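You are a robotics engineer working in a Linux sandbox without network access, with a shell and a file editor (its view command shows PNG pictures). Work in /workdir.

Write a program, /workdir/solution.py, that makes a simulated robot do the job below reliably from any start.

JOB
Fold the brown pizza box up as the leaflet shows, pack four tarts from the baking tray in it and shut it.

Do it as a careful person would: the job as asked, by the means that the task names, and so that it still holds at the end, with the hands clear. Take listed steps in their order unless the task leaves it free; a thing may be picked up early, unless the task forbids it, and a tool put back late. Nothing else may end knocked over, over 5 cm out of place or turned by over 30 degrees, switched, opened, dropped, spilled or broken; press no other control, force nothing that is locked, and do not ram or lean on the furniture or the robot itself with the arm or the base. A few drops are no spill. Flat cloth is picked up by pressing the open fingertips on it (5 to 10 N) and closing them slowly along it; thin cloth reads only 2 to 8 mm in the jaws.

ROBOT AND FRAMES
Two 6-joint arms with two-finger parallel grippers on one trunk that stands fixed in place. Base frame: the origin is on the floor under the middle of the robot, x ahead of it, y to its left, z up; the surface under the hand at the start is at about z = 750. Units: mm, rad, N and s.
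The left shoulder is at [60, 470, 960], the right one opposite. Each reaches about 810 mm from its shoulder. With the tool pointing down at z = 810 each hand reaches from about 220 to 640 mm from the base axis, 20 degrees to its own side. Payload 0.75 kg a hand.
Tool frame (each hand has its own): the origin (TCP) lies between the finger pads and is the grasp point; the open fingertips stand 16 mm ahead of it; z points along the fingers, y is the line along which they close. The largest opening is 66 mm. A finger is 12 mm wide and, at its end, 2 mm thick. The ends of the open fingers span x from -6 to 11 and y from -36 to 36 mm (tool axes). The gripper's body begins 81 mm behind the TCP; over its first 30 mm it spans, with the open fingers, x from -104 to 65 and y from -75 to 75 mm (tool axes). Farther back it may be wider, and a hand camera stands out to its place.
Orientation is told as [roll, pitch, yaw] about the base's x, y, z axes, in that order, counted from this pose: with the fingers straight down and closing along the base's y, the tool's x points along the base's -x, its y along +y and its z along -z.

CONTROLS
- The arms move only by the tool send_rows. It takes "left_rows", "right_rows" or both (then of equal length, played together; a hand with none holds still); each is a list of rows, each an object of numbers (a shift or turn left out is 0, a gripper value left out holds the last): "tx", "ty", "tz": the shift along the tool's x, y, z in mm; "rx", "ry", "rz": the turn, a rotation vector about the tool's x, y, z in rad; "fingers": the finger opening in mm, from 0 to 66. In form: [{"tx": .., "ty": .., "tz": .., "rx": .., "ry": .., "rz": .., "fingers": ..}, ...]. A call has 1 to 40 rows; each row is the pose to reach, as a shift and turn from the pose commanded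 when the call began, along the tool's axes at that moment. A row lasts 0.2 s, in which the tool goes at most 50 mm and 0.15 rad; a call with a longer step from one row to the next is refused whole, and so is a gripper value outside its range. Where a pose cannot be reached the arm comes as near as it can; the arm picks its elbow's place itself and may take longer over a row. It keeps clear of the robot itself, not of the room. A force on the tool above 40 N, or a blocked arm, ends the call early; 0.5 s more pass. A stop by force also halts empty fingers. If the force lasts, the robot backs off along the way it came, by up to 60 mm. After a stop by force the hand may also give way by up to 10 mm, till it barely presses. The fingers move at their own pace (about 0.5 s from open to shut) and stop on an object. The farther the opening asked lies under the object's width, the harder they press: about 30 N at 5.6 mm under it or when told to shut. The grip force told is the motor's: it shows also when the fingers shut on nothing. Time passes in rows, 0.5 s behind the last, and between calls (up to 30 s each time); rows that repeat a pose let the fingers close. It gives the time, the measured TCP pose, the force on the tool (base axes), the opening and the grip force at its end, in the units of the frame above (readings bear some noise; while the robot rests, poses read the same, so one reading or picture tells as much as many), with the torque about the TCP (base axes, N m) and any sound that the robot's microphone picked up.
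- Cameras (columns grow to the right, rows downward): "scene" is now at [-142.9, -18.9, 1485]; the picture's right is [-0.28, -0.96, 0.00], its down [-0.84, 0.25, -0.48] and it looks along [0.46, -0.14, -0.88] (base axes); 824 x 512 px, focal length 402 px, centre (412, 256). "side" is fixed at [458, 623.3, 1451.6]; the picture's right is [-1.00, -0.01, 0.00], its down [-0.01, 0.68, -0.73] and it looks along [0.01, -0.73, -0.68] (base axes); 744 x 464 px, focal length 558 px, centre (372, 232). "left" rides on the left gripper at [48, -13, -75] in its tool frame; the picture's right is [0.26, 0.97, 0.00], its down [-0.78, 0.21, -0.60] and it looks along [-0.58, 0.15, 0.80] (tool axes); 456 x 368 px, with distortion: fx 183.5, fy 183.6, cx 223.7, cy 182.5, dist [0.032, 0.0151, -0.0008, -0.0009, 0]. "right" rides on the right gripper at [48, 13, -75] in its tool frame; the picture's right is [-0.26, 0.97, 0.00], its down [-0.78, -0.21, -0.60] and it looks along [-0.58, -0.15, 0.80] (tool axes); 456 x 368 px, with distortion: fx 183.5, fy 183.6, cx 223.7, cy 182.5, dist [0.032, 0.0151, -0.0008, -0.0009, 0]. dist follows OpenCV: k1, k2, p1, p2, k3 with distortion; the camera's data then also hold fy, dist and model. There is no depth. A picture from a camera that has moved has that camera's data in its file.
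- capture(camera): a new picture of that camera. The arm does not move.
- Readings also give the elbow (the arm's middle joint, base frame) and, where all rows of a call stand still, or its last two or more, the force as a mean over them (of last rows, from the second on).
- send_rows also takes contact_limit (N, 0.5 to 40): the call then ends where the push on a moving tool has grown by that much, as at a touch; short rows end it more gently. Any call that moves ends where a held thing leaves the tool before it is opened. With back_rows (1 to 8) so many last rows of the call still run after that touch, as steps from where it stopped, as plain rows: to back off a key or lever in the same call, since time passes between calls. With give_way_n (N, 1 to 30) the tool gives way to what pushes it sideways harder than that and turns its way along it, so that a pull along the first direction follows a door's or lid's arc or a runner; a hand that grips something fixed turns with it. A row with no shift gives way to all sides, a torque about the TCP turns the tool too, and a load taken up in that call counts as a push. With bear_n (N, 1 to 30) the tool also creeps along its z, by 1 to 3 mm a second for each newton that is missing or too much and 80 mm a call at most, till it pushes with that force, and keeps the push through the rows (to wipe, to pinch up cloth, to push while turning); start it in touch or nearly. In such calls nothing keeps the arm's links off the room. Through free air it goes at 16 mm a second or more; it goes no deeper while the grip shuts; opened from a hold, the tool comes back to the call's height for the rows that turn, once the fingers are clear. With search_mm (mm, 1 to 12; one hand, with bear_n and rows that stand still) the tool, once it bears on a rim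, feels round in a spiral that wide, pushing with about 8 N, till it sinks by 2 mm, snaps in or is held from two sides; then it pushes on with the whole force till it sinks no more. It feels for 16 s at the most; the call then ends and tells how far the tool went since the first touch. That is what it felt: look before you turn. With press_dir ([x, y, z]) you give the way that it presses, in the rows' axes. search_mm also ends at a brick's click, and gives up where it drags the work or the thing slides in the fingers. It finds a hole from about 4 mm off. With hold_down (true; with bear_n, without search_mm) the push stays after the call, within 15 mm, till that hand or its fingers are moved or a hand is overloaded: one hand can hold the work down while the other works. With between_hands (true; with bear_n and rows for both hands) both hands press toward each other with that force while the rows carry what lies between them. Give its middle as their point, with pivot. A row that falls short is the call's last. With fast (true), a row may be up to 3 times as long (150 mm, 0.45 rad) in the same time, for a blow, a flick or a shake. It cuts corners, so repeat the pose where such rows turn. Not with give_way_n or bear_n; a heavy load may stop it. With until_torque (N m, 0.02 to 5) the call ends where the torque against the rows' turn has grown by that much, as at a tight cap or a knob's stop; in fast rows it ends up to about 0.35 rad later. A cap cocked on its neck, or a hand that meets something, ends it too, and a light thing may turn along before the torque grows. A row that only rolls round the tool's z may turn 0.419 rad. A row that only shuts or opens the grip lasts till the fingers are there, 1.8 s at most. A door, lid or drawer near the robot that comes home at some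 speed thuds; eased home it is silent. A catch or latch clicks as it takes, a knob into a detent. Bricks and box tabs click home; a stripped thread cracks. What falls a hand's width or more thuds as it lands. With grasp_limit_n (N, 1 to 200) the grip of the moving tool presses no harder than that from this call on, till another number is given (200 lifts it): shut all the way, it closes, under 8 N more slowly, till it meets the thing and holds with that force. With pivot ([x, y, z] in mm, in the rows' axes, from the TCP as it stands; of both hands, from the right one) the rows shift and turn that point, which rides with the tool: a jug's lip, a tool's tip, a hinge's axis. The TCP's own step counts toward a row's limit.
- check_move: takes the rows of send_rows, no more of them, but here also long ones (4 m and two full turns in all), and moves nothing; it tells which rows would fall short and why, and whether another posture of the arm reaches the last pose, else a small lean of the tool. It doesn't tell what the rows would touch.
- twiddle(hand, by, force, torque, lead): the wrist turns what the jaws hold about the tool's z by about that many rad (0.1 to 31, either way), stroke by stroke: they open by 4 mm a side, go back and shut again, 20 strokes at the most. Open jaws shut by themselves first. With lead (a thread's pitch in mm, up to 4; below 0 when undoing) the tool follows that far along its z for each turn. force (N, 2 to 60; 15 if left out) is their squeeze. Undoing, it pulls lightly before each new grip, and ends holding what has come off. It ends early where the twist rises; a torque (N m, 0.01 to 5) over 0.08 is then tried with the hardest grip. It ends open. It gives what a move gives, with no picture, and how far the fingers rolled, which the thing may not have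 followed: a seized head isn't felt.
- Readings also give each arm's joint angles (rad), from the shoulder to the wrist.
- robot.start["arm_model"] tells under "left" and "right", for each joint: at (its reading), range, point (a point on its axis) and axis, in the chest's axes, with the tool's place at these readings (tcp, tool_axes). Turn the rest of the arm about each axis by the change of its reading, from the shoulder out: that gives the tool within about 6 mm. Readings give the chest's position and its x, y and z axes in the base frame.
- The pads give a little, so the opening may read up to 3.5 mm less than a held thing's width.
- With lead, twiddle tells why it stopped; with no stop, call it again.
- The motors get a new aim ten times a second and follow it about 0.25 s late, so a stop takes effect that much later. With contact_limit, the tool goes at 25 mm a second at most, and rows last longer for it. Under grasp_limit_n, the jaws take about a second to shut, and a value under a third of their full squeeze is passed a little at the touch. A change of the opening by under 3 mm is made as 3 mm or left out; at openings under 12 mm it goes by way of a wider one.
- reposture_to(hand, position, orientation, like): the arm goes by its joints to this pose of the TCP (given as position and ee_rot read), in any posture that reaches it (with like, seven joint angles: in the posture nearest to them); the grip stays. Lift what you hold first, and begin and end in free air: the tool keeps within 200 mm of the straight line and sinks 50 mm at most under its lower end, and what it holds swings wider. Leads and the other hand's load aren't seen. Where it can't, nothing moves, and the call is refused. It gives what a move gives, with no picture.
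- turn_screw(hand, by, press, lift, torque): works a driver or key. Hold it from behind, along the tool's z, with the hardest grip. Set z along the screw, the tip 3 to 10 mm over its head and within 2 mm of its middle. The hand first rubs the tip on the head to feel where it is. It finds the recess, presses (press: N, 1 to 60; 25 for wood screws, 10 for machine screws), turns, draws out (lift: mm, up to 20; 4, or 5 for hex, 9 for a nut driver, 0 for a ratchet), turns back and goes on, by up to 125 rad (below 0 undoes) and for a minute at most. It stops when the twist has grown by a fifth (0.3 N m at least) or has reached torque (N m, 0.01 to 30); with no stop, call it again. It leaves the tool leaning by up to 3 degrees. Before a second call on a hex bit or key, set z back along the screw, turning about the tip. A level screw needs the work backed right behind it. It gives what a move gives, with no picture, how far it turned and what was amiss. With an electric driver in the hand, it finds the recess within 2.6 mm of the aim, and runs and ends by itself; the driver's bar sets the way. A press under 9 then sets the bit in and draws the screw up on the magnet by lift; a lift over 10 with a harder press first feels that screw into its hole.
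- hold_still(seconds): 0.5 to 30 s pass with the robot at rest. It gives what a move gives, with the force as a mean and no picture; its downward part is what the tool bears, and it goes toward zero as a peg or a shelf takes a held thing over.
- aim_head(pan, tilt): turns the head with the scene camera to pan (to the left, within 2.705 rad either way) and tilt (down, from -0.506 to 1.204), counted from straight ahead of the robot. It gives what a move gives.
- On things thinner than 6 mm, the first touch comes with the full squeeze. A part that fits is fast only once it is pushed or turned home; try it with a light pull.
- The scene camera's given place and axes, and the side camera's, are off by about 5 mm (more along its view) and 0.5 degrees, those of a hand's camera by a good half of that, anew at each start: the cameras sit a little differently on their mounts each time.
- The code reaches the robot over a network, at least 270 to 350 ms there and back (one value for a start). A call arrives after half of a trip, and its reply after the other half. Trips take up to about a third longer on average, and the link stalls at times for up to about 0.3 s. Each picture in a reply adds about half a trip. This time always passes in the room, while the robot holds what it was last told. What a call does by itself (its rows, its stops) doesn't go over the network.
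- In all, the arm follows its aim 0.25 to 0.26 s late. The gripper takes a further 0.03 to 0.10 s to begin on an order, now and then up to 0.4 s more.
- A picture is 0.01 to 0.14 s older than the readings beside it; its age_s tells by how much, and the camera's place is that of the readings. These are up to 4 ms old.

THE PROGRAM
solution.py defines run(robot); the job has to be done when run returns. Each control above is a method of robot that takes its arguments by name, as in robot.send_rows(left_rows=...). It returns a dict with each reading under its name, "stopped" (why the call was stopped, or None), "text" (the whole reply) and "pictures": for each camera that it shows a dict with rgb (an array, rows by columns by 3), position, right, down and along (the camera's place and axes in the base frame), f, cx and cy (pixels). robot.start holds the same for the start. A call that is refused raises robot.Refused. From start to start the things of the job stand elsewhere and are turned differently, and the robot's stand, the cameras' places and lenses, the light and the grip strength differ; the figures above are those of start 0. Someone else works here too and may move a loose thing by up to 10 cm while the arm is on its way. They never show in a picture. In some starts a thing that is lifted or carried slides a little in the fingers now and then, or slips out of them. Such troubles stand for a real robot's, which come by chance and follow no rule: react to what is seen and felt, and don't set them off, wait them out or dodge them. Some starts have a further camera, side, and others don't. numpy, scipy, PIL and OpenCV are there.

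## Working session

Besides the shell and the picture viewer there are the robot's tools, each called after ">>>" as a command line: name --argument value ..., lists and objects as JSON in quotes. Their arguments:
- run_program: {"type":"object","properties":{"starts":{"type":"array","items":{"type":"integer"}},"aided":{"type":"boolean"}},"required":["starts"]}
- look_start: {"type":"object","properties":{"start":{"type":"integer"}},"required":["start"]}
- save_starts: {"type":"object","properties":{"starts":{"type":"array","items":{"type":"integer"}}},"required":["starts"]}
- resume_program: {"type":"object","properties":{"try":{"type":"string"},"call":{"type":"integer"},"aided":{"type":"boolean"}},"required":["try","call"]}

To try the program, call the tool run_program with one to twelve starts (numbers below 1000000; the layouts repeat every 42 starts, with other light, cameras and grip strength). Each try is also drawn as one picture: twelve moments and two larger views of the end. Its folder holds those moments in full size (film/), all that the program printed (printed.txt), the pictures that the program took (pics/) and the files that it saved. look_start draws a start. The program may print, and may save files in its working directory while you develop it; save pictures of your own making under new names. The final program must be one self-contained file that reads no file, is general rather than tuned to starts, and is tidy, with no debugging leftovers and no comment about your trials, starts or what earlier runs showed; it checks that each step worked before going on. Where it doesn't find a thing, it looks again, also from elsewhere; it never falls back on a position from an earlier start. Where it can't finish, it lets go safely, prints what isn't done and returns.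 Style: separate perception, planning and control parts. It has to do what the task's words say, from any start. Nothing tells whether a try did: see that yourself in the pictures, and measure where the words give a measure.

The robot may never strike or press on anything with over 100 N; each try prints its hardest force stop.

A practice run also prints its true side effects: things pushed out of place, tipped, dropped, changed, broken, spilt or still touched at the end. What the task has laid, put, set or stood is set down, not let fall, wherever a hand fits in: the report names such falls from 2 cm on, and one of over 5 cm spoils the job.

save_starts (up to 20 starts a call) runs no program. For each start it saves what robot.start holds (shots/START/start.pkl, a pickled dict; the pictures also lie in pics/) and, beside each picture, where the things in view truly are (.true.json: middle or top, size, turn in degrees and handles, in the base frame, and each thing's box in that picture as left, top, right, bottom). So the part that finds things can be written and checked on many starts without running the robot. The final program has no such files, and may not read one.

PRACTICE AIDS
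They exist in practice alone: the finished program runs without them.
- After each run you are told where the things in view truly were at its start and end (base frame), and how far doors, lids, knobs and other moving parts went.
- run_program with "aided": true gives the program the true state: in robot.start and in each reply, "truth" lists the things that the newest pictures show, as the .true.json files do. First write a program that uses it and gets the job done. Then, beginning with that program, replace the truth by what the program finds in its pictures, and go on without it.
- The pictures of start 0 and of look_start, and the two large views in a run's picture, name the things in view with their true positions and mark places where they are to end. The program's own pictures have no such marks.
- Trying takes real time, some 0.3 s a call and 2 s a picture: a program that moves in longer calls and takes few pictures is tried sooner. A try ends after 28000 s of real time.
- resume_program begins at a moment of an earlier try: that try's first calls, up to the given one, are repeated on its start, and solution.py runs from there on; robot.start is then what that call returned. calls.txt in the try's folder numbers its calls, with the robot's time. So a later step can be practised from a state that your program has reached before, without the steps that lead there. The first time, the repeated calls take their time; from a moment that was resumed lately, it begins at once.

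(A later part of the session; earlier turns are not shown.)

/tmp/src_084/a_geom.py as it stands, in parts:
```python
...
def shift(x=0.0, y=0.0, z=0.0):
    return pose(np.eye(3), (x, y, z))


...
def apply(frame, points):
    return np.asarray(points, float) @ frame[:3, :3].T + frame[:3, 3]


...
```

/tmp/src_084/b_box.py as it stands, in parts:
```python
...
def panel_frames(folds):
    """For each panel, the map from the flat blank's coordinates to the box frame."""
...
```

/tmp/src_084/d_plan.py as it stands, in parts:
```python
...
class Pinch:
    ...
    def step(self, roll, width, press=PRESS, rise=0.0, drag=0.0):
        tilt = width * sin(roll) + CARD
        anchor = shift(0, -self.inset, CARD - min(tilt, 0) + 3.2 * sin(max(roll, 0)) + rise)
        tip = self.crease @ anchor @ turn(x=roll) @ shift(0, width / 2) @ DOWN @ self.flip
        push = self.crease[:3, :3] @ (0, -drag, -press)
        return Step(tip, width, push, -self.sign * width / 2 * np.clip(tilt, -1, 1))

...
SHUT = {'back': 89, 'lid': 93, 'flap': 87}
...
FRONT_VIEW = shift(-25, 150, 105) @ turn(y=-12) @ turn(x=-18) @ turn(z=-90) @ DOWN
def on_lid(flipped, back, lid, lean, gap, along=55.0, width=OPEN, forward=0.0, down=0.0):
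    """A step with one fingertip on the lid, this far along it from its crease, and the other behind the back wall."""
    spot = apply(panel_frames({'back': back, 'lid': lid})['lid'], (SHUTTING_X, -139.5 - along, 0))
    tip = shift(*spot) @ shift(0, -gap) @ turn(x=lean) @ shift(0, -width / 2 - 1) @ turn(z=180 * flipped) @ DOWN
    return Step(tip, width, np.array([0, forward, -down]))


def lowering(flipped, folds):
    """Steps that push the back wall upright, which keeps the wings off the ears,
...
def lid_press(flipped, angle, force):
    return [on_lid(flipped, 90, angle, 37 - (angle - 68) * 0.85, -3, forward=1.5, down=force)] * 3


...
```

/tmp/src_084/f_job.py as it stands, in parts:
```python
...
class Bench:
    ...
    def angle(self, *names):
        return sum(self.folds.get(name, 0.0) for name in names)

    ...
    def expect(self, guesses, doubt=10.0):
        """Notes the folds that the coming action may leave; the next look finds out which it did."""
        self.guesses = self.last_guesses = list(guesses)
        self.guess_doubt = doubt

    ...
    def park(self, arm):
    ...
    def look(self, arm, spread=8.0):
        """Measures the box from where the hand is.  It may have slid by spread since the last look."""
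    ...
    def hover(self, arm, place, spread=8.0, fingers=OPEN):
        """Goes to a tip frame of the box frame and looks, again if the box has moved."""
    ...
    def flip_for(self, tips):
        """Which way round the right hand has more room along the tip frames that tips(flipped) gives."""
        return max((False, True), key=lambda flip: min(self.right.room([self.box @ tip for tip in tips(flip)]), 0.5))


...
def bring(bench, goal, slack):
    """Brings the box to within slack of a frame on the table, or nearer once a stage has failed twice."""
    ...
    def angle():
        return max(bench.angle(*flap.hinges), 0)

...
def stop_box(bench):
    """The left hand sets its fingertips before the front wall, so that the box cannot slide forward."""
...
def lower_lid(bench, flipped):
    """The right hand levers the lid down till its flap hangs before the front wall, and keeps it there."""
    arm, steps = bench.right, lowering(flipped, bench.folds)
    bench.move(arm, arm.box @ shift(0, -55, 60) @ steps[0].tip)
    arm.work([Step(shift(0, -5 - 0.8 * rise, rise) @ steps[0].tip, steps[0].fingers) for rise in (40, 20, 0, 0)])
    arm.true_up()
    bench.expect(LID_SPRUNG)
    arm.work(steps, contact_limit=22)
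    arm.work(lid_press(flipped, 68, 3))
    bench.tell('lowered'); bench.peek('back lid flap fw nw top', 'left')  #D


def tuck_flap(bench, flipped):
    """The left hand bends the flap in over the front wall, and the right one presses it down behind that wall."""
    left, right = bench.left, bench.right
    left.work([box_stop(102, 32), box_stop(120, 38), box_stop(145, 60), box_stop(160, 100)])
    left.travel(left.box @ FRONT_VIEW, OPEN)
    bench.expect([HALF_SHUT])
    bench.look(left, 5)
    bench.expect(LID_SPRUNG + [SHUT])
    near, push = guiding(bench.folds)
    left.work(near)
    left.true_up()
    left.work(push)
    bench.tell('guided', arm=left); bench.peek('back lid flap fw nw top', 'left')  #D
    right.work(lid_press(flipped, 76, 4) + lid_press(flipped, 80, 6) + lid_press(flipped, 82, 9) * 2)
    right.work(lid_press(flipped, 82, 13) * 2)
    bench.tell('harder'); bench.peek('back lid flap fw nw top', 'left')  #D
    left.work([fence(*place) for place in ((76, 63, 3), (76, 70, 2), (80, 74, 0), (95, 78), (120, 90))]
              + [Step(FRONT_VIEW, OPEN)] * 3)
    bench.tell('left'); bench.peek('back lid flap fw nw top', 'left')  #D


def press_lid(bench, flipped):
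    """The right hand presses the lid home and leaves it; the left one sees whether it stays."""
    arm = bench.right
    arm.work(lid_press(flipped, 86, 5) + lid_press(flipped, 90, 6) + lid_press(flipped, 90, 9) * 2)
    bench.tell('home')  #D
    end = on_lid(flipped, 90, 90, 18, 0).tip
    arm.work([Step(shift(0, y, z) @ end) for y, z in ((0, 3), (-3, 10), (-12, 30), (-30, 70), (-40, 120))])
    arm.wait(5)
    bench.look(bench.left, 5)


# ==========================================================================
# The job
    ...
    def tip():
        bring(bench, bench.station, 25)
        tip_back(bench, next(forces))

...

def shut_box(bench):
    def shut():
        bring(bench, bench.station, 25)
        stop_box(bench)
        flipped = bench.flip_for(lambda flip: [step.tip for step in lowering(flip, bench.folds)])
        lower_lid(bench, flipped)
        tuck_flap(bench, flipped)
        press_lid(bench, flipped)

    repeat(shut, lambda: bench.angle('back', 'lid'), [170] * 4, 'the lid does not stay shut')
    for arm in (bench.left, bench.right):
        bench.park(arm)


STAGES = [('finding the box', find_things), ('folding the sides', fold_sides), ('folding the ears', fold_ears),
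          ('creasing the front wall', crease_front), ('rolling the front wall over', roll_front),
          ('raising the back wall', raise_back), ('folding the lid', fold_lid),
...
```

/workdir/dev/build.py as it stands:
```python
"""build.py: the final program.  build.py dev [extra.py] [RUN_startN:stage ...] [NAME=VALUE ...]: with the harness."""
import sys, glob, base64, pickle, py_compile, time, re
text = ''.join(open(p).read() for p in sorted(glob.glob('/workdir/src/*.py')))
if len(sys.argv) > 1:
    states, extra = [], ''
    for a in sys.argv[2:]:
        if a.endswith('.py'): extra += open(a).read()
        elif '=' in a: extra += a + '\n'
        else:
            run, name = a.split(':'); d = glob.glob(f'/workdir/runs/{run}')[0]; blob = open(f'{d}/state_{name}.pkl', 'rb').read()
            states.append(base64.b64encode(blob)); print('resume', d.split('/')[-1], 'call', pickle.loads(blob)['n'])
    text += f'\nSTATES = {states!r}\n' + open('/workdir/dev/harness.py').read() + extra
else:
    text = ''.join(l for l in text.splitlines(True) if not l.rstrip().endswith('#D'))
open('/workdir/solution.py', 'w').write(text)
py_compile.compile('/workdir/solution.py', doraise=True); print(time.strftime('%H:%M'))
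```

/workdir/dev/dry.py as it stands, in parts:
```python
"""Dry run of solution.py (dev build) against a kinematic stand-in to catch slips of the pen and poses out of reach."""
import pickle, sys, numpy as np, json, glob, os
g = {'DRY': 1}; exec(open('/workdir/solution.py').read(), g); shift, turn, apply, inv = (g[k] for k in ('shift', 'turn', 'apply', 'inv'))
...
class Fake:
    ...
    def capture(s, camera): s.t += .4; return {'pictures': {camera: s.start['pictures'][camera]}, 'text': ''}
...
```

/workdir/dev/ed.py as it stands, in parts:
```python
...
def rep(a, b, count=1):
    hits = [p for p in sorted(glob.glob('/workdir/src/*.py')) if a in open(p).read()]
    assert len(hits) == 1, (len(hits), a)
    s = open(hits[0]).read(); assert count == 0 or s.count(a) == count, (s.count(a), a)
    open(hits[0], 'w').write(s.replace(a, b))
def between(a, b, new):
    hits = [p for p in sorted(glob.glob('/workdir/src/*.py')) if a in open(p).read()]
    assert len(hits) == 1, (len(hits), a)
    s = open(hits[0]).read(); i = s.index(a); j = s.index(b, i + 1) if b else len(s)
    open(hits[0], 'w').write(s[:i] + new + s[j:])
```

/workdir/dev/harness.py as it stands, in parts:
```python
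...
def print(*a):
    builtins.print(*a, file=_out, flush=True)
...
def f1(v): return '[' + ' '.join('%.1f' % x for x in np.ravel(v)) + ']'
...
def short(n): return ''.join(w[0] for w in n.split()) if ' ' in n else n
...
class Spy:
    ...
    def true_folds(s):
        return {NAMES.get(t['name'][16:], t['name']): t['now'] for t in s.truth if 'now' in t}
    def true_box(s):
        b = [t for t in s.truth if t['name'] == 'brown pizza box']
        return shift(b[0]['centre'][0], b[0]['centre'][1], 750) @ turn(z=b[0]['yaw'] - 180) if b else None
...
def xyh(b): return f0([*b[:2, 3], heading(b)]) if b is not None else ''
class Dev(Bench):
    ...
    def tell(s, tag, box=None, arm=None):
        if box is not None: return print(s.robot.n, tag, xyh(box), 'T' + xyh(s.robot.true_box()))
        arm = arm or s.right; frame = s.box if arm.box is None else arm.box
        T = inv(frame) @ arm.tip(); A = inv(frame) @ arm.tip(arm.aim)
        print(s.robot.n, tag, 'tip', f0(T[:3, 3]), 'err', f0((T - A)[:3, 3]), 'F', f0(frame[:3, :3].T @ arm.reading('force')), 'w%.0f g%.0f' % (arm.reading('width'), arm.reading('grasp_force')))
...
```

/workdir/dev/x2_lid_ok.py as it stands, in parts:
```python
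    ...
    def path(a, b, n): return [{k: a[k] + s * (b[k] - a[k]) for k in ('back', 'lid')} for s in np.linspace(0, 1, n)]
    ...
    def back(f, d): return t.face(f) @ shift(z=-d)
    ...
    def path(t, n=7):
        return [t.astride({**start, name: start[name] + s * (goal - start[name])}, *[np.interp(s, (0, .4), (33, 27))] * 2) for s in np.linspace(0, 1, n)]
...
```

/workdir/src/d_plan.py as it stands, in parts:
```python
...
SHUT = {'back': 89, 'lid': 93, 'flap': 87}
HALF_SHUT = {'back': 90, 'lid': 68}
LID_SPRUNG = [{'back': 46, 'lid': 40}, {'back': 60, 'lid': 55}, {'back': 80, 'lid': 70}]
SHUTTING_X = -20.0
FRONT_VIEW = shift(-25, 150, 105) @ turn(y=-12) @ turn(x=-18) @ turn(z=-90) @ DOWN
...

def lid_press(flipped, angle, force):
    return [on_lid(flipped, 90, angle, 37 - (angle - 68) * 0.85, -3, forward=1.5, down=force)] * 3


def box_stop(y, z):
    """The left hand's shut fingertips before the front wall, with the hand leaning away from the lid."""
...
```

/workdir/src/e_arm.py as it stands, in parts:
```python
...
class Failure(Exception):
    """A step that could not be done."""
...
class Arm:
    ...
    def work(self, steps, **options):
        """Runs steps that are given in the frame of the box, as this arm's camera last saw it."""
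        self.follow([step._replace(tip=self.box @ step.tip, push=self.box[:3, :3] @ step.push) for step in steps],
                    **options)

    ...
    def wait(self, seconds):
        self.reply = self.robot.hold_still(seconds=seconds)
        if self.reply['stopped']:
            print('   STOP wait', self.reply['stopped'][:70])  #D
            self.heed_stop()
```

```bash
cd /workdir && sed -n '/== stage 3/,/== stage 4/p' runs/087_start95/out.txt | cut -c1-150 | grep -v regrip | head -90
```

```text
== stage 3 creasing the front wall call 224 t553
226 lookR 66/2 s0 [394 -302 2] z0 T[390 -303 2] 
233 nip -2.4 d5 in [-14 2] /14 out [45 -0] w59 g8 F [-1 -0 19]
236 lifted in [-13 2] /13 out [25 21] w42 g0 F [3 8 13]
239 lookR 157/17 s0 [396 -310 3] z0 T[391 -310 3] 
241 lookR 66/3 s0 [395 -309 3] z0 T[391 -310 3] 
250 nip -2.1 d8 in [-14 2] /14 out [46 0] w60 g8 F [0 -1 23]
253 lifted in [-14 2] /14 out [27 22] w46 g0 F [2 7 15]
256 lookR 153/20 s1 [398 -320 4] z0 T[393 -320 3] top=-5(?) inner=6(?)
258 lookR 70/5 s0 [397 -319 3] z0 T[393 -320 3] 
266 nip -2.1 d2 in [-14 2] /14 out [45 -0] w59 g9 F [1 2 18]
269 lifted in [-9 2] /13 out [32 22] w46 g0 F [2 6 16]
272 lookR 159/15 s1 [400 -332 4] z0 T[394 -332 4] top=-1(?) inner=1(?)
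274 lookR 65/1 s0 [398 -331 4] z0 T[394 -332 4] 
281 nip -2.4 d5 in [-14 2] /14 out [45 -0] w59 g9 F [-0 0 22]
284 lifted in [-10 2] /13 out [30 22] w45 g0 F [2 6 13]
287 lookR 155/19 s1 [401 -341 4] z0 T[395 -342 4] 
289 lookR 112/18 s2 [398 -343 4] z1 T[395 -342 4] 
293 lookR 159/13 s0 [418 -290 -0] z0 T[413 -291 -1] 
295 lookR 70/5 s0 [418 -290 -1] z0 T[413 -291 -1] 
304 nip -2.1 d8 in [-16 2] /14 out [46 -0] w61 g9 F [-2 -2 21]
307 lifted in [-16 2] /15 out [23 21] w43 g0 F [2 7 19]
310 lookR 159/16 s0 [419 -297 0] z0 T[414 -298 0] 
312 lookR 67/7 s0 [419 -297 -0] z0 T[414 -298 0] 
320 nip -2.4 d2 in [-15 2] /14 out [46 -1] w61 g9 F [0 -1 22]
323 lifted in [-10 2] /15 out [31 22] w46 g0 F [4 6 12]
326 lookR 159/15 s0 [420 -305 0] z0 T[414 -307 0] 
328 lookR 67/5 s0 [419 -306 0] z0 T[414 -307 0] 
338 nip -2.1 d5 in [-15 2] /14 out [46 -1] w61 g9 F [1 1 20]
341 lifted in [-14 2] /15 out [27 22] w46 g0 F [2 6 15]
344 lookR 162/13 s1 [421 -315 1] z0 T[415 -317 1] 
346 lookR 67/6 s0 [420 -316 1] z0 T[415 -317 1] 
355 nip -2.1 d8 in [-14 2] /14 out [45 -1] w60 g8 F [-2 -2 22]
358 lifted in [-12 2] /14 out [28 22] w44 g0 F [1 7 16]
361 lookR 159/15 s1 [424 -325 2] z-0 T[418 -326 1] 
363 lookR 71/5 s0 [423 -325 1] z0 T[418 -326 1] 
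373 nip -2.1 d2 in [-16 2] /14 out [45 -1] w61 g9 F [1 1 19]
376 lifted in [-11 2] /15 out [31 23] w47 g0 F [4 6 14]
379 lookR 159/15 s1 [425 -334 3] z0 T[419 -336 2] 
381 lookR 64/4 s0 [424 -335 2] z0 T[419 -336 2] 
389 nip -2.1 d5 in [-15 2] /14 out [45 -0] w61 g9 F [3 2 21]
392 lifted in [-12 2] /15 out [27 21] w44 g0 F [3 7 15]
395 lookR 160/13 s1 [425 -350 3] z0 T[419 -352 3] top=-4(?) inner=6(?)
397 lookR 143/8 s0 [424 -351 3] z0 T[419 -352 3] 
401 lookR 159/18 s0 [426 -293 -1] z-0 T[421 -294 -1] 
403 lookR 71/6 s0 [426 -293 -1] z0 T[421 -294 -1] 
410 nip -2.4 d8 in [-15 2] /14 out [45 -1] w60 g8 F [1 1 20]
413 lifted in [-17 2] /14 out [26 23] w48 g7 F [3 8 17]
416 lookR 155/17 s1 [425 -309 -0] z0 T[419 -311 -1] top=0(?) inner=2(?)
418 lookR 70/6 s0 [425 -309 -1] z0 T[419 -311 -1] 
421 nip d8 in [-13 2] /14 out [46 1] w59 g11 F [0 -1 17]
422 swept 60 in [-18 3] /13 out [13 34] w44 g0 F [-1 4 18]
426 lookR 156/16 s1 [425 -323 0] z0 T[420 -325 0] top=-11(?) inner=18(?)
428 lookR 69/7 s0 [425 -324 0] z0 T[420 -325 0] top=-10(0) inner=17(4)
435 nip -2.4 d8 in [-14 2] /14 out [45 -1] w59 g8 F [1 -1 22]
438 lifted in [-14 2] /14 out [29 24] w48 g8 F [1 6 20]
441 lookR 159/14 s1 [426 -335 1] z0 T[420 -338 1] top=-0(?) inner=6(?)
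443 lookR 68/5 s0 [426 -336 1] z0 T[420 -338 1] 
446 nip d8 in [-14 2] /14 out [46 1] w60 g11 F [-1 -1 17]
447 swept 64 in [-20 2] /15 out [11 33] w44 g0 F [-2 2 15]
451 lookR 158/16 s1 [428 -350 1] z0 T[423 -353 1] top=5(?)
453 lookR 136/15 s0 [428 -351 1] z1 T[423 -353 1] 
457 lookR 159/18 s0 [424 -294 -1] z0 T[420 -297 -1] 
459 lookR 79/2 s0 [424 -296 -1] z1 T[420 -297 -1] 
463 nip d8 in [-13 2] /15 out [46 1] w59 g11 F [-1 -3 15]
464 swept 73 in [-19 3] /15 out [13 34] w45 g3 F [-1 6 18]
468 lookR 158/13 s1 [425 -311 -0] z-0 T[420 -313 0] top=-1(?) inner=25(?)
470 lookR 71/5 s0 [425 -312 -0] z1 T[420 -313 0] 
473 nip d8 in [-16 2] /17 out [42 1] w58 g11 F [-1 -1 20]
474 swept 85 in [-21 2] /16 out [6 28] w37 g0 F [-0 3 18]
478 lookR 154/14 s1 [426 -330 0] z0 T[421 -333 0] top=5(?)
480 lookR 64/10 s0 [426 -332 -0] z0 T[421 -333 0] 
483 nip d8 in [-18 2] /18 out [38 0] w56 g6 F [-3 -4 20]
484 swept 89 in [-17 2] /16 out [7 26] w34 g0 F [-1 3 16]
488 lookR 161/17 s0 [428 -329 -0] z0 T[422 -332 -1] top=13(?) inner=31(?)
490 lookR 67/7 s0 [429 -333 0] z0 T[422 -332 -1] top=10(1) inner=37(49)
493 swept 172 in [-30 3] /28 out [-15 10] w16 g11 F [-4 -2 18]
498 lookR 160/14 s0 [427 -335 1] z-0 T[422 -338 0] inner=84(?)
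500 lookR 104/7 s0 [426 -335 -0] z0 T[422 -338 0] top=15(1) inner=81(91)
507 nip -2.4 d5 in [-6 2] /6 out [53 -1] w59 g8 F [1 1 22]
510 lifted in [-6 3] /5 out [41 26] w52 g13 F [3 6 14]
513 lookR 160/14 s1 [426 -345 1] z0 T[422 -348 1] front=6(?)
515 lookR 124/15 s0 [426 -345 1] z0 T[422 -348 1] top=16(1) inner=79(91)
519 lookR 159/18 s0 [419 -293 -0] z0 T[415 -296 -1] 
521 lookR 116/2 s0 [420 -294 -0] z0 T[415 -296 -1] top=17(1) inner=77(91)
524 nip d5 in [-7 2] /6 out [55 1] w62 g11 F [0 1 13]
525 swept 66 in [-11 3] /10 out [26 41] w52 g9 F [-1 3 21]
529 lookR 161/18 s1 [419 -302 1] z0 T[413 -306 1] front=22(?)
531 lookR 114/0 s0 [418 -305 1] z0 T[413 -306 1] top=18(2) inner=77(92)
535 nip d5 in [-10 2] /11 out [48 1] w58 g10 F [-1 -0 17]
```

```bash
cd /workdir && cp -r src /tmp/src_087 && cat dev/ed.py && python3 - <<'EOF'
import sys; sys.path.insert(0, 'dev')
from ed import *
rep("""HALF_SHUT = {'back': 90, 'lid': 68}
LID_SPRUNG = [{'back': 46, 'lid': 40}, {'back': 60, 'lid': 55}, {'back': 80, 'lid': 70}]
""", """AJAR = {'back': 87, 'lid': 81, 'flap': 88}
HALF_SHUT = {'back': 90, 'lid': 68}
LID_LET_GO = [{'back': 46, 'lid': 40}, {'back': 60, 'lid': 55}, {'back': 80, 'lid': 70}, AJAR, SHUT]
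""")
rep("""def lid_press(flipped, angle, force):
    return [on_lid(flipped, 90, angle, 37 - (angle - 68) * 0.85, -3, forward=1.5, down=force)] * 3
""", """def lid_press(flipped, angle, force):
    \"\"\"Steps that press the lid down to this angle, while the rear fingertip keeps the box from sliding back.\"\"\"
    lean, gap = 37 - (angle - 68) * 0.85, np.interp(angle, (68, 82), (-3, -6.5))
    return [on_lid(flipped, 90, angle, lean, gap, forward=1.5, down=force)] * 3
""")
rep("""    bench.expect(LID_SPRUNG)
""", """    bench.expect(LID_LET_GO)
""")
rep("""    \"\"\"The left hand bends the flap in over the front wall, and the right one presses it down behind that wall.\"\"\"
""", """    \"\"\"The left hand bends the flap in over the front wall, farther after a setback,
    and the right one presses it down behind that wall.\"\"\"
""")
rep("""    bench.expect([HALF_SHUT])
    bench.look(left, 5)
    bench.expect(LID_SPRUNG + [SHUT])
""", """    bench.expect([HALF_SHUT, {}])
    bench.look(left, 5)
    bench.expect(LID_LET_GO)
    left.box = left.box @ shift(y=-2.0 * min(bench.setbacks, 2))
""")
rep("""    arm.work(lid_press(flipped, 86, 5) + lid_press(flipped, 90, 6) + lid_press(flipped, 90, 9) * 2)
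    bench.tell('home')  #D
""", """    for steps in (lid_press(flipped, 86, 5), lid_press(flipped, 90, 6) + lid_press(flipped, 90, 9) * 2):
        arm.work(steps)
        bench.tell('home')  #D
        if (arm.tip() - arm.tip(arm.aim))[2, 3] > 5:
            raise Failure('the flap is caught on the front wall')
""")
rep("""    arm.wait(5)
    bench.look(bench.left, 5)
""", """    arm.wait(5)
    bench.look(bench.left, 5)
    if bench.angle('back', 'lid') < 170:
        raise Failure('the lid does not stay shut')
""")
between("def shut_box(bench):", "STAGES = ", """def shut_box(bench):
    if bench.angle('back', 'lid') < 130:
        bring(bench, bench.station, 25)
    else:
        bench.expect(LID_LET_GO, 3)
        bench.hover(bench.left, FRONT_VIEW, 10)
    stop_box(bench)
    flipped = bench.flip_for(lambda flip: [step.tip for step in lowering(flip, bench.folds)])
    lower_lid(bench, flipped)
    tuck_flap(bench, flipped)
    press_lid(bench, flipped)
    for arm in (bench.left, bench.right):
        bench.park(arm)


""")
EOF
sed -n '/^def shut_box/,/^TRIES/p' src/f_job.py; grep -n LID_SPRUNG src/*.py
```

```text
import glob
def rep(a, b, count=1):
    hits = [p for p in sorted(glob.glob('/workdir/src/*.py')) if a in open(p).read()]
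    assert len(hits) == 1, (len(hits), a)
    s = open(hits[0]).read(); assert count == 0 or s.count(a) == count, (s.count(a), a)
    open(hits[0], 'w').write(s.replace(a, b))
def between(a, b, new):
    hits = [p for p in sorted(glob.glob('/workdir/src/*.py')) if a in open(p).read()]
    assert len(hits) == 1, (len(hits), a)
    s = open(hits[0]).read(); i = s.index(a); j = s.index(b, i + 1) if b else len(s)
    open(hits[0], 'w').write(s[:i] + new + s[j:])
def shut_box(bench):
    if bench.angle('back', 'lid') < 130:
        bring(bench, bench.station, 25)
    else:
        bench.expect(LID_LET_GO, 3)
        bench.hover(bench.left, FRONT_VIEW, 10)
    stop_box(bench)
    flipped = bench.flip_for(lambda flip: [step.tip for step in lowering(flip, bench.folds)])
    lower_lid(bench, flipped)
    tuck_flap(bench, flipped)
    press_lid(bench, flipped)
    for arm in (bench.left, bench.right):
        bench.park(arm)


STAGES = [('finding the box', find_things), ('folding the sides', fold_sides), ('folding the ears', fold_ears),
          ('creasing the front wall', crease_front), ('rolling the front wall over', roll_front),
          ('raising the back wall', raise_back), ('folding the lid', fold_lid),
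          ('packing the tarts', pack_tarts), ('shutting the box', shut_box)]
TRIES = 8
```

```bash
cd /workdir && python3 - <<'EOF'
import sys; sys.path.insert(0, 'dev')
from ed import *
rep("""LID_LET_GO = [{'back': 46, 'lid': 40}, {'back': 60, 'lid': 55}, {'back': 80, 'lid': 70}, AJAR, SHUT]
""", """LID_LET_GO = [{'back': back, 'lid': lid, 'flap': 55} for back, lid in ((46, 40), (60, 55), (80, 70))] + [AJAR, SHUT]
""")
EOF
cat > dev/z5.py <<'EOF'
def edge(bench, tag):
    s = bench; s.robot.capture(camera='scene'); tf = s.robot.true_folds(); b = s.robot.true_box()
    s.robot.capture(camera='left'); tf = tf | s.robot.true_folds()
    F = panel_frames(s.folds | tf)['flap']
    out = [f1(apply(F, (0, -312 - r, 0))[1:]) for r in (0, 28, 38)]
    print('  TRUE', tag, xyh(b), {short(k): round(tf.get(k, -1)) for k in ('back', 'lid', 'flap', 'front', 'top', 'inner')}, *out)
OFFS = [9]; TRY = [0]
_guiding, _press_lid, _tuck = guiding, press_lid, tuck_flap
def guiding(folds):
    near, push = _guiding(folds); d = OFFS[TRY[0]] if TRY[0] < len(OFFS) else 0
    return near, [s._replace(tip=shift(y=d * min(1, i / 4)) @ s.tip) for i, s in enumerate(push)]
def tuck_flap(bench, flipped):
    edge(bench, 'lowered')
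    try: _tuck(bench, flipped)
    finally: TRY[0] += 1
    edge(bench, 'tucked')
FAKE = [1]
def press_lid(bench, flipped):
    try: _press_lid(bench, flipped)
    finally: edge(bench, 'pressed')
    if FAKE: FAKE.pop(); raise Failure('fake')
EOF
python3 dev/build.py dev dev/z5.py 087_start94:8 MAX_TROUBLES=7 PEEK=False
```

```text
resume 087_start94 call 724
10:54
```

>>> resume_program --try "087_start94" --call 724 --aided true

```text
start 94: the program ran to its end; ended at 1939 s after 115 calls; force stops 0; side effects: tart was let fall 4 cm into its place; picture: runs/089_start94/film.png
truly, at the start (base frame, mm): brown pizza box middle [418.0, -247.0, 751.0], turned -162.0 degrees; tart middle [488.0, 103.0, 764.0], turned -111.0 degrees; brown pizza box inside top [418.0, -248.0, 753.0], turned -162.0 degrees; tart middle [584.0, 33.0, 764.0], turned 99.0 degrees; tart middle [571.0, 116.0, 764.0], turned 149.0 degrees; tart middle [501.0, 20.0, 764.0], turned -161.0 degrees; brown pizza box right side middle [312.0, -281.0, 751.0], turned to 0.0 degrees (shut 90.0, open 0.0); brown pizza box front wall middle [382.0, -137.0, 751.0], turned to -0.0 degrees (shut 90.0, open 0.0); brown pizza box right front ear middle [277.0, -169.0, 751.0], turned to -0.0 degrees (shut 90.0, open 0.0); brown pizza box wall top middle [374.0, -111.0, 751.0], turned to -0.0 degrees (shut 90.0, open 0.0); brown pizza box inner wall middle [366.0, -85.0, 751.0], turned to 0.0 degrees (shut 90.0, open 0.0); brown pizza box back wall middle [453.0, -357.0, 751.0], turned to -0.0 degrees (shut 90.0, open 0.0); brown pizza box right back ear middle [348.0, -390.0, 751.0], turned to 0.0 degrees (shut 90.0, open 0.0); brown pizza box left side middle [523.0, -213.0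, 751.0], turned to 0.0 degrees (shut 90.0, open 0.0); brown pizza box left front ear middle [487.0, -101.0, 751.0], turned to -0.0 degrees (shut 90.0, open 0.0); brown pizza box left back ear middle [558.0, -323.0, 751.0], turned to 0.0 degrees (shut 90.0, open 0.0)
truly, at the end (base frame, mm): brown pizza box middle [366.0, -195.0, 751.0], turned -179.0 degrees; tart middle [337.0, -223.0, 763.0], turned -179.0 degrees; tart middle [396.0, -163.0, 763.0], turned 76.0 degrees; tart middle [336.0, -163.0, 763.0], turned 122.0 degrees; red towel middle [416.0, 390.0, 771.0], its own corners [[446.0, 441.0, 751.0], [460.0, 327.0, 751.0], [414.0, 352.0, 787.0], [389.0, 496.0, 751.0]], 27% lying open; brown pizza box right back ear middle [308.0, -285.0, 775.0], turned to 89.4 degrees (shut 90.0, open 0.0); brown pizza box back wall middle [368.0, -288.0, 776.0], turned to 87.7 degrees (shut 90.0, open 0.0)
truly, parts that move: brown pizza box right side turns from 90 (shut) to 0 (open) degrees: 0 at the start, 0 to 90.2 on the way, 90.1 at the end; brown pizza box front wall turns from 90 (shut) to 0 (open) degrees: -0 at the start, -0 to 89.5 on the way, 89.5 at the end; brown pizza box right front ear turns from 90 (shut) to 0 (open) degrees: -0 at the start, -0 to 89.6 on the way, 89.6 at the end; brown pizza box wall top turns from 90 (shut) to 0 (open) degrees: -0 at the start, -0 to 93.1 on the way, 90.7 at the end; brown pizza box inner wall turns from 90 (shut) to 0 (open) degrees: 0 at the start, 0 to 89.8 on the way, 89.8 at the end; brown pizza box back wall turns from 90 (shut) to 0 (open) degrees: -0 at the start, -0 to 90.5 on the way, 87.7 at the end; brown pizza box right back ear turns from 90 (shut) to 0 (open) degrees: 0 at the start, 0 to 90.1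 on the way, 89.4 at the end; brown pizza box left side turns from 90 (shut) to 0 (open) degrees: 0 at the start, 0 to 89.6 on the way, 89.6 at the end
```

```bash
cd /workdir && cut -c1-200 runs/089_start94/out.txt | grep -v '^Setback'
```

```text
== stage 8 shutting the box call 724 t1701
726 lookL 93/1 s0 [360 -194 0] z-1 T[361 -190 0] top=82(93) inner=96(86)
731 lookR 149/8 s1 [361 -201 -0] z-0 T[361 -191 0] top=82(93) inner=96(86)
736 lowered tip [-25 -70 50] err [-5 -4 -1] F [1 -0 -1] w66 g1
  TRUE lowered [361 -191 0] {'back': 90, 'lid': 69, 'flap': 55, 'front': 89, 'top': 93, 'inner': 86} [70.6 112.4] [93.7 96.6] [102.0 91.0]
741 lookL 135/1 s2 [361 -195 -0] z-0 T[361 -191 0] top=82(93) inner=96(86) back=89(90) lid=70(69) flap=47(55)
743 guided tip [-21 88 59] err [-2 -2 2] F [1 -0 2] w0 g13
745 harder tip [-22 -67 50] err [-2 -6 6] F [-7 -6 22] w66 g1
746 left tip [-22 -67 50] err [-2 -6 6] F [-7 -6 22] w66 g1
  TRUE tucked [361 -194 2] {'back': 90, 'lid': 76, 'flap': 84, 'front': 89, 'top': 93, 'inner': 86} [78.2 89.3] [87.4 62.8] [90.7 53.4]
749 home tip [-22 -67 45] err [-2 -5 3] F [-1 -0 2] w66 g0
750 home tip [-22 -67 43] err [-2 -5 3] F [-3 -4 13] w66 g1
753 lookL 178/48 s3 [360 -192 1] z-2 T[361 -194 2] top=82(93) inner=96(86) back=46(54) lid=62(54) flap=44(44)
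  TRUE pressed [361 -194 2] {'back': 54, 'lid': 54, 'flap': 44, 'front': 89, 'top': 93, 'inner': 86} [-68.6 205.9] [-44.1 219.5] [-35.3 224.3]
755 TROUBLE the lid does not stay shut press_lid:2011 < press_lid:2284 < shut_box:2122
762 scan 0.79 [368 -198 3] T[361 -194 2]
764 lookR 195/24 s0 [363 -200 1] z1 T[361 -194 2] 
766 lookL 107/8 s0 [360 -199 1] z-0 T[361 -194 2] top=82(93) inner=96(86)
770 lookR 196/22 s0 [363 -200 1] z0 T[361 -194 2] top=82(93) inner=96(86)
775 lowered tip [-22 -66 49] err [-2 -1 -2] F [-1 -1 -1] w66 g0
  TRUE lowered [361 -193 2] {'back': 90, 'lid': 70, 'flap': 44, 'front': 89, 'top': 93, 'inner': 86} [72.0 108.0] [97.5 96.4] [106.6 92.2]
780 lookL 215/4 s1 [361 -197 1] z0 T[362 -192 2] top=82(93) inner=96(86) back=90(90) lid=69(70)
782 guided tip [-20 81 58] err [-0 0 2] F [1 1 2] w0 g23
784 harder tip [-19 -66 46] err [1 -4 2] F [-4 -4 14] w66 g0
785 left tip [-19 -66 46] err [1 -4 2] F [-4 -4 14] w66 g0
  TRUE tucked [365 -195 1] {'back': 87, 'lid': 87, 'flap': 90, 'front': 89, 'top': 92, 'inner': 87} [78.6 68.7] [81.6 40.9] [82.6 30.9]
788 home tip [-20 -65 42] err [-0 -3 0] F [-0 -2 2] w66 g0
789 home tip [-21 -64 39] err [-1 -2 -1] F [-0 -1 3] w66 g0
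792 lookL 234/23 s2 [361 -194 1] z-2 T[364 -195 1] top=81(91) inner=96(89) back=98(88) lid=81(94) flap=88(84) fs=93(90)
  TRUE pressed [364 -195 1] {'back': 88, 'lid': 94, 'flap': 84, 'front': 89, 'top': 91, 'inner': 89} [80.2 43.4] [82.1 15.5] [82.7 5.5]
794 TROUBLE fake press_lid:2286 < shut_box:2122
801 scan 0.86 [365 -208 3] T[364 -195 1]
803 lookR 98/12 s0 [364 -210 0] z0 T[364 -195 1] top=81(91) inner=96(89) back=119(88) lid=81(94)
805 lookL 233/23 s3 [365 -199 1] z1 T[364 -195 1] top=81(91) inner=96(89) back=89(88) lid=90(94)
807 lookL 153/1 s1 [365 -199 1] z0 T[364 -195 1] top=81(91) inner=96(89)
811 lookR 106/25 s1 [364 -205 0] z0 T[364 -195 1] top=81(91) inner=96(89)
816 lowered tip [-23 -66 48] err [-3 -1 -3] F [0 0 -1] w66 g0
  TRUE lowered [364 -195 1] {'back': 88, 'lid': 94, 'flap': 84, 'front': 89, 'top': 91, 'inner': 89} [80.2 43.4] [82.1 15.5] [82.7 5.5]
821 lookL 237/22 s2 [364 -199 1] z-0 T[364 -195 1] top=81(91) inner=96(89)
823 guided tip [-25 76 54] err [-6 -5 -2] F [-1 4 1] w0 g7
825 harder tip [-25 -67 37] err [-5 -6 -7] F [1 0 -1] w66 g0
826 left tip [-25 -67 37] err [-5 -6 -7] F [1 0 -1] w66 g0
  TRUE tucked [364 -195 1] {'back': 88, 'lid': 94, 'flap': 84, 'front': 89, 'top': 91, 'inner': 89} [80.2 43.4] [82.1 15.5] [82.7 5.5]
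829 home tip [-25 -67 37] err [-5 -5 -5] F [-2 -1 1] w66 g0
830 home tip [-23 -65 39] err [-3 -3 -2] F [-5 -3 11] w66 g1
833 lookL 228/22 s2 [363 -196 1] z-2 T[366 -195 1] top=81(91) back=98(88) lid=82(94)
  TRUE pressed [366 -195 1] {'back': 88, 'lid': 94, 'flap': 84, 'front': 90, 'top': 91, 'inner': 90} [80.3 42.8] [82.3 14.9] [83.1 4.9]
== DONE call 839 t1939
real 139 s
```

```bash
cd /workdir && python3 dev/build.py dev dev/z5.py 087_start94:8 MAX_TROUBLES=7 PEEK=False 'OFFS=[4.0]' 'FAKE=[]'
```

```text
resume 087_start94 call 724
10:59
```

>>> resume_program --try "087_start94" --call 724 --aided true

```text
start 94: the program ran to its end; ended at 1925 s after 109 calls; force stops 0; side effects: tart was let fall 4 cm into its place; picture: runs/090_start94/film.png
truly, at the start (base frame, mm): brown pizza box middle [418.0, -247.0, 751.0], turned -162.0 degrees; tart middle [488.0, 103.0, 764.0], turned -111.0 degrees; brown pizza box inside top [418.0, -248.0, 753.0], turned -162.0 degrees; tart middle [584.0, 33.0, 764.0], turned 99.0 degrees; tart middle [571.0, 116.0, 764.0], turned 149.0 degrees; tart middle [501.0, 20.0, 764.0], turned -161.0 degrees; brown pizza box right side middle [312.0, -281.0, 751.0], turned to 0.0 degrees (shut 90.0, open 0.0); brown pizza box front wall middle [382.0, -137.0, 751.0], turned to -0.0 degrees (shut 90.0, open 0.0); brown pizza box right front ear middle [277.0, -169.0, 751.0], turned to -0.0 degrees (shut 90.0, open 0.0); brown pizza box wall top middle [374.0, -111.0, 751.0], turned to -0.0 degrees (shut 90.0, open 0.0); brown pizza box inner wall middle [366.0, -85.0, 751.0], turned to 0.0 degrees (shut 90.0, open 0.0); brown pizza box back wall middle [453.0, -357.0, 751.0], turned to -0.0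 degrees (shut 90.0, open 0.0); brown pizza box right back ear middle [348.0, -390.0, 751.0], turned to 0.0 degrees (shut 90.0, open 0.0); brown pizza box left side middle [523.0, -213.0, 751.0], turned to 0.0 degrees (shut 90.0, open 0.0); brown pizza box left front ear middle [487.0, -101.0, 751.0], turned to -0.0 degrees (shut 90.0, open 0.0); brown pizza box left back ear middle [558.0, -323.0, 751.0], turned to 0.0 degrees (shut 90.0, open 0.0)
truly, at the end (base frame, mm): brown pizza box middle [366.0, -205.0, 751.0], turned -177.0 degrees; tart middle [339.0, -233.0, 763.0], turned -177.0 degrees; tart middle [396.0, -171.0, 763.0], turned 77.0 degrees; tart middle [336.0, -173.0, 763.0], turned 124.0 degrees; red towel middle [416.0, 390.0, 771.0], its own corners [[446.0, 441.0, 751.0], [460.0, 327.0, 751.0], [414.0, 352.0, 787.0], [389.0, 496.0, 751.0]], 27% lying open; brown pizza box right back ear middle [312.0, -297.0, 775.0], turned to 89.4 degrees (shut 90.0, open 0.0); brown pizza box back wall middle [371.0, -297.0, 776.0], turned to 87.4 degrees (shut 90.0, open 0.0); brown pizza box lid middle [367.0, -212.0, 797.0], turned to 94.1 degrees (shut 90.0, open 0.0)
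truly, parts that move: brown pizza box right side turns from 90 (shut) to 0 (open) degrees: 0 at the start, 0 to 90.2 on the way, 90 at the end; brown pizza box front wall turns from 90 (shut) to 0 (open) degrees: -0 at the start, -0 to 89.4 on the way, 89.4 at the end; brown pizza box right front ear turns from 90 (shut) to 0 (open) degrees: -0 at the start, -0 to 89.6 on the way, 89.6 at the end; brown pizza box wall top turns from 90 (shut) to 0 (open) degrees: -0 at the start, -0 to 93.1 on the way, 91.5 at the end; brown pizza box inner wall turns from 90 (shut) to 0 (open) degrees: 0 at the start, 0 to 87.9 on the way, 87.9 at the end; brown pizza box back wall turns from 90 (shut) to 0 (open) degrees: -0 at the start, -0 to 90.5 on the way, 87.4 at the end; brown pizza box right back ear turns from 90 (shut) to 0 (open) degrees: 0 at the start, 0 to 90.1 on the way, 89.4 at the end; brown pizza box left side turns from 90 (shut) to 0 (open) degrees: 0 at the start, 0 to 89.5 on the way, 89.5 at the end
```

```bash
cd /workdir && cut -c1-200 runs/090_start94/out.txt | grep -v '^Setback'
```

```text
== stage 8 shutting the box call 724 t1701
726 lookL 115/0 s0 [360 -194 0] z-0 T[361 -190 0] top=82(93) inner=96(86)
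731 lookR 151/6 s1 [362 -201 -0] z-0 T[361 -191 0] top=82(93) inner=96(86)
736 lowered tip [-27 -69 49] err [-7 -4 -2] F [-0 -1 -2] w66 g0
  TRUE lowered [361 -191 0] {'back': 90, 'lid': 69, 'flap': 55, 'front': 89, 'top': 93, 'inner': 86} [71.3 110.4] [94.3 94.3] [102.5 88.6]
741 lookL 217/1 s2 [361 -195 -0] z-0 T[361 -191 0] top=82(93) inner=96(86) back=89(90) lid=70(69)
743 guided tip [-22 82 61] err [-3 -3 5] F [0 1 2] w0 g18
745 harder tip [-20 -67 51] err [-0 -5 7] F [-6 -8 25] w66 g0
746 left tip [-20 -67 51] err [-0 -5 7] F [-6 -8 25] w66 g0
  TRUE tucked [362 -196 1] {'back': 90, 'lid': 76, 'flap': 91, 'front': 89, 'top': 93, 'inner': 86} [78.1 89.7] [84.0 62.3] [86.1 52.5]
749 home tip [-19 -65 52] err [1 -3 10] F [-7 -8 26] w66 g0
  TRUE pressed [364 -194 1] {'back': 90, 'lid': 76, 'flap': 91, 'front': 89, 'top': 93, 'inner': 86} [78.0 90.0] [84.2 62.7] [86.4 52.9]
751 TROUBLE the flap is caught on the front wall press_lid:2005 < press_lid:2284 < shut_box:2122
759 scan 0.63 [369 -195 -2] T[364 -193 0]
761 searched -0.65 [365 -245 -0] T[364 -193 0]
761 lookR 252/0 s4 [365 -221 -0] z0 T[364 -193 0] back=61(51) lid=41(47) flap=56(55)
763 lookL 77/17 s6 [362 -198 -1] z0 T[364 -193 0] top=82(93) inner=96(86)
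767 lookR 96/3 s7 [365 -214 -0] z0 T[364 -193 0] top=82(93) inner=96(86)
772 lowered tip [-22 -65 48] err [-2 1 -3] F [-1 -1 -2] w66 g0
  TRUE lowered [364 -192 0] {'back': 90, 'lid': 66, 'flap': 55, 'front': 89, 'top': 93, 'inner': 86} [66.7 121.3] [90.7 106.8] [99.3 101.7]
777 lookL 143/5 s11 [364 -199 -0] z-1 T[364 -192 0] top=82(93) inner=96(86) back=89(90) lid=66(66)
779 guided tip [-22 78 59] err [-2 -3 3] F [1 1 2] w0 g3
781 harder tip [-18 -63 49] err [2 -1 5] F [-4 -6 22] w66 g0
782 left tip [-18 -63 49] err [2 -1 5] F [-4 -6 22] w66 g0
  TRUE tucked [365 -202 3] {'back': 90, 'lid': 77, 'flap': 94, 'front': 89, 'top': 93, 'inner': 86} [78.4 88.1] [83.0 60.5] [84.7 50.6]
785 home tip [-17 -63 51] err [3 -1 9] F [-8 -7 22] w66 g0
  TRUE pressed [365 -201 3] {'back': 90, 'lid': 77, 'flap': 94, 'front': 89, 'top': 93, 'inner': 86} [78.4 88.1] [83.0 60.5] [84.7 50.6]
787 TROUBLE the flap is caught on the front wall press_lid:2005 < press_lid:2284 < shut_box:2122
795 scan 0.81 [374 -209 -0] T[366 -200 3]
797 lookR 116/7 s1 [367 -198 2] z-0 T[366 -200 3] top=82(93) inner=96(86) back=71(86) lid=93(81) flap=87(88)
799 lookL 220/4 s1 [366 -207 2] z-0 T[366 -200 3] top=82(93) inner=96(86) back=87(86) lid=81(81)
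801 lookL 146/0 s0 [366 -206 3] z-1 T[366 -200 3] top=82(93) inner=96(86)
805 lookR 114/14 s1 [368 -210 2] z-0 T[366 -201 3] top=82(93) inner=96(86)
810 lowered tip [-24 -66 48] err [-4 -1 -3] F [-1 1 -2] w66 g0
  TRUE lowered [366 -201 3] {'back': 86, 'lid': 81, 'flap': 88, 'front': 89, 'top': 93, 'inner': 86} [74.7 88.5] [81.9 61.4] [84.4 51.7]
815 lookL 219/2 s1 [366 -208 2] z-0 T[366 -202 3] top=82(93) inner=96(86)
817 guided tip [-21 80 57] err [-2 -0 1] F [0 2 0] w0 g0
819 harder tip [-19 -68 47] err [1 -6 3] F [-3 -6 17] w66 g0
820 left tip [-19 -68 47] err [1 -6 3] F [-3 -6 17] w66 g0
  TRUE tucked [367 -205 3] {'back': 87, 'lid': 86, 'flap': 91, 'front': 89, 'top': 92, 'inner': 87} [78.4 70.5] [81.5 42.7] [82.7 32.7]
823 home tip [-22 -65 43] err [-2 -3 1] F [-1 -1 2] w66 g0
824 home tip [-22 -65 40] err [-2 -3 -0] F [-2 -1 3] w66 g0
827 lookL 211/53 s2 [363 -205 3] z-2 T[366 -205 3] top=82(92) inner=96(88) back=99(87) lid=81(94)
  TRUE pressed [366 -205 3] {'back': 87, 'lid': 94, 'flap': 85, 'front': 89, 'top': 92, 'inner': 88} [80.2 44.9] [81.7 17.0] [82.3 7.0]
== DONE call 833 t1925
real 141 s
```

```bash
cd /workdir && python3 - <<'EOF'
import sys; sys.path.insert(0, 'dev')
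from ed import *
rep("""LID_LET_GO = [{'back': back, 'lid': lid, 'flap': 55} for back, lid in ((46, 40), (60, 55), (80, 70))] + [AJAR, SHUT]
""", """LID_LET_GO = between({'back': 44, 'lid': 38, 'flap': 55}, {'back': 60, 'lid': 62}, 6) + [HALF_SHUT, AJAR, SHUT]
""")
rep("np.interp(angle, (68, 82), (-3, -6.5))", "np.interp(angle, (68, 82), (-7, -10.5))")
EOF
python3 dev/build.py dev dev/z5.py 087_start94:8 MAX_TROUBLES=7 PEEK=False 'OFFS=[7.0]' 'FAKE=[]'
```

```text
resume 087_start94 call 724
11:04
```

>>> resume_program --try "087_start94" --call 724 --aided true

```text
start 94: the program ran to its end; ended at 1778 s after 35 calls; force stops 0; side effects: tart was let fall 4 cm into its place; picture: runs/091_start94/film.png
truly, at the start (base frame, mm): brown pizza box middle [418.0, -247.0, 751.0], turned -162.0 degrees; tart middle [488.0, 103.0, 764.0], turned -111.0 degrees; brown pizza box inside top [418.0, -248.0, 753.0], turned -162.0 degrees; tart middle [584.0, 33.0, 764.0], turned 99.0 degrees; tart middle [571.0, 116.0, 764.0], turned 149.0 degrees; tart middle [501.0, 20.0, 764.0], turned -161.0 degrees; brown pizza box right side middle [312.0, -281.0, 751.0], turned to 0.0 degrees (shut 90.0, open 0.0); brown pizza box front wall middle [382.0, -137.0, 751.0], turned to -0.0 degrees (shut 90.0, open 0.0); brown pizza box right front ear middle [277.0, -169.0, 751.0], turned to -0.0 degrees (shut 90.0, open 0.0); brown pizza box wall top middle [374.0, -111.0, 751.0], turned to -0.0 degrees (shut 90.0, open 0.0); brown pizza box inner wall middle [366.0, -85.0, 751.0], turned to 0.0 degrees (shut 90.0, open 0.0); brown pizza box back wall middle [453.0, -357.0, 751.0], turned to -0.0 degrees (shut 90.0, open 0.0); brown pizza box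 right back ear middle [348.0, -390.0, 751.0], turned to 0.0 degrees (shut 90.0, open 0.0); brown pizza box left side middle [523.0, -213.0, 751.0], turned to 0.0 degrees (shut 90.0, open 0.0); brown pizza box left front ear middle [487.0, -101.0, 751.0], turned to -0.0 degrees (shut 90.0, open 0.0); brown pizza box left back ear middle [558.0, -323.0, 751.0], turned to 0.0 degrees (shut 90.0, open 0.0)
truly, at the end (base frame, mm): brown pizza box middle [360.0, -195.0, 751.0], turned -179.0 degrees; tart middle [331.0, -221.0, 763.0], turned -179.0 degrees; tart middle [390.0, -161.0, 763.0], turned 76.0 degrees; tart middle [330.0, -161.0, 763.0], turned 122.0 degrees; red towel middle [416.0, 390.0, 771.0], its own corners [[446.0, 441.0, 751.0], [460.0, 327.0, 751.0], [414.0, 352.0, 787.0], [389.0, 496.0, 751.0]], 27% lying open; brown pizza box right back ear middle [302.0, -285.0, 775.0], turned to 89.4 degrees (shut 90.0, open 0.0); brown pizza box back wall middle [362.0, -288.0, 776.0], turned to 87.5 degrees (shut 90.0, open 0.0)
truly, parts that move: brown pizza box right side turns from 90 (shut) to 0 (open) degrees: 0 at the start, 0 to 90.2 on the way, 90.1 at the end; brown pizza box front wall turns from 90 (shut) to 0 (open) degrees: -0 at the start, -0 to 89.5 on the way, 89.5 at the end; brown pizza box right front ear turns from 90 (shut) to 0 (open) degrees: -0 at the start, -0 to 89.6 on the way, 89.6 at the end; brown pizza box wall top turns from 90 (shut) to 0 (open) degrees: -0 at the start, -0 to 93.1 on the way, 91.3 at the end; brown pizza box inner wall turns from 90 (shut) to 0 (open) degrees: 0 at the start, 0 to 89.3 on the way, 89.3 at the end; brown pizza box back wall turns from 90 (shut) to 0 (open) degrees: -0 at the start,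 -0 to 90.5 on the way, 87.5 at the end; brown pizza box right back ear turns from 90 (shut) to 0 (open) degrees: 0 at the start, 0 to 90 on the way, 89.4 at the end; brown pizza box left side turns from 90 (shut) to 0 (open) degrees: 0 at the start, 0 to 89.6 on the way, 89.6 at the end
```

```bash
cd /workdir && cut -c1-200 runs/091_start94/out.txt | grep -v '^Setback'
```

```text
== stage 8 shutting the box call 724 t1701
726 lookL 93/1 s0 [360 -194 0] z-1 T[361 -190 0] top=82(93) inner=96(86)
731 lookR 149/6 s2 [362 -201 -0] z-0 T[361 -191 0] top=82(93) inner=96(86)
736 lowered tip [-25 -66 51] err [-5 -5 0] F [0 -1 2] w66 g0
  TRUE lowered [361 -191 0] {'back': 90, 'lid': 69, 'flap': 55, 'front': 89, 'top': 93, 'inner': 86} [70.5 112.7] [93.6 96.9] [101.9 91.3]
741 lookL 130/2 s2 [361 -195 -0] z-0 T[361 -191 0] top=82(93) inner=96(86) back=89(90) lid=69(69) flap=47(55)
743 guided tip [-22 85 59] err [-2 -2 3] F [1 1 2] w0 g16
745 harder tip [-21 -63 50] err [-1 -6 6] F [-3 -5 19] w66 g1
746 left tip [-21 -63 50] err [-1 -6 6] F [-3 -5 19] w66 g1
  TRUE tucked [361 -194 1] {'back': 87, 'lid': 87, 'flap': 90, 'front': 89, 'top': 92, 'inner': 87} [78.9 66.6] [81.6 38.7] [82.6 28.8]
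749 home tip [-23 -65 42] err [-3 -7 0] F [0 -1 2] w66 g0
750 home tip [-23 -65 39] err [-3 -7 -1] F [-1 -2 5] w66 g1
753 lookL 201/23 s5 [358 -195 1] z-2 T[360 -195 1] top=81(91) inner=96(89) back=97(88) lid=81(95) flap=50(83)
  TRUE pressed [360 -195 1] {'back': 88, 'lid': 95, 'flap': 83, 'front': 90, 'top': 91, 'inner': 89} [80.2 43.1] [82.4 15.2] [83.2 5.3]
== DONE call 759 t1778
real 55 s
```

```bash
cd /workdir && cat > dev/z6.py <<'EOF'
def edge(bench, tag):
    s = bench; s.robot.capture(camera='scene'); tf = s.robot.true_folds(); b = s.robot.true_box()
    s.robot.capture(camera='left'); tf = tf | s.robot.true_folds()
    F = panel_frames(s.folds | tf)['flap']
    out = [f1(apply(F, (0, -312 - r, 0))[1:]) for r in (0, 38)]
    print('  TRUE', tag, xyh(b), [round(tf.get(k, -1)) for k in ('back', 'lid', 'flap')], *out)
_tell = Dev.tell
def tell(s, tag, box=None, arm=None):
    _tell(s, tag, box, arm)
    if tag in ('guided', 'harder'): edge(s, tag)
Dev.tell = tell
EOF
python3 dev/build.py dev dev/z6.py MAX_TROUBLES=14 PEEK=False && awk 'length>120' src/*.py | grep -v '#D' | head; sed 's/^import pickle/import pickle/' dev/dry.py > /dev/null; python3 dev/build.py dev MAX_TROUBLES=14 PEEK=False; timeout 500 python3 dev/dry.py 7 2>&1 | tail -5; python3 dev/build.py dev dev/z6.py MAX_TROUBLES=14 PEEK=False
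```

```text
11:08
11:08
7 sim time 1165
11:08
```

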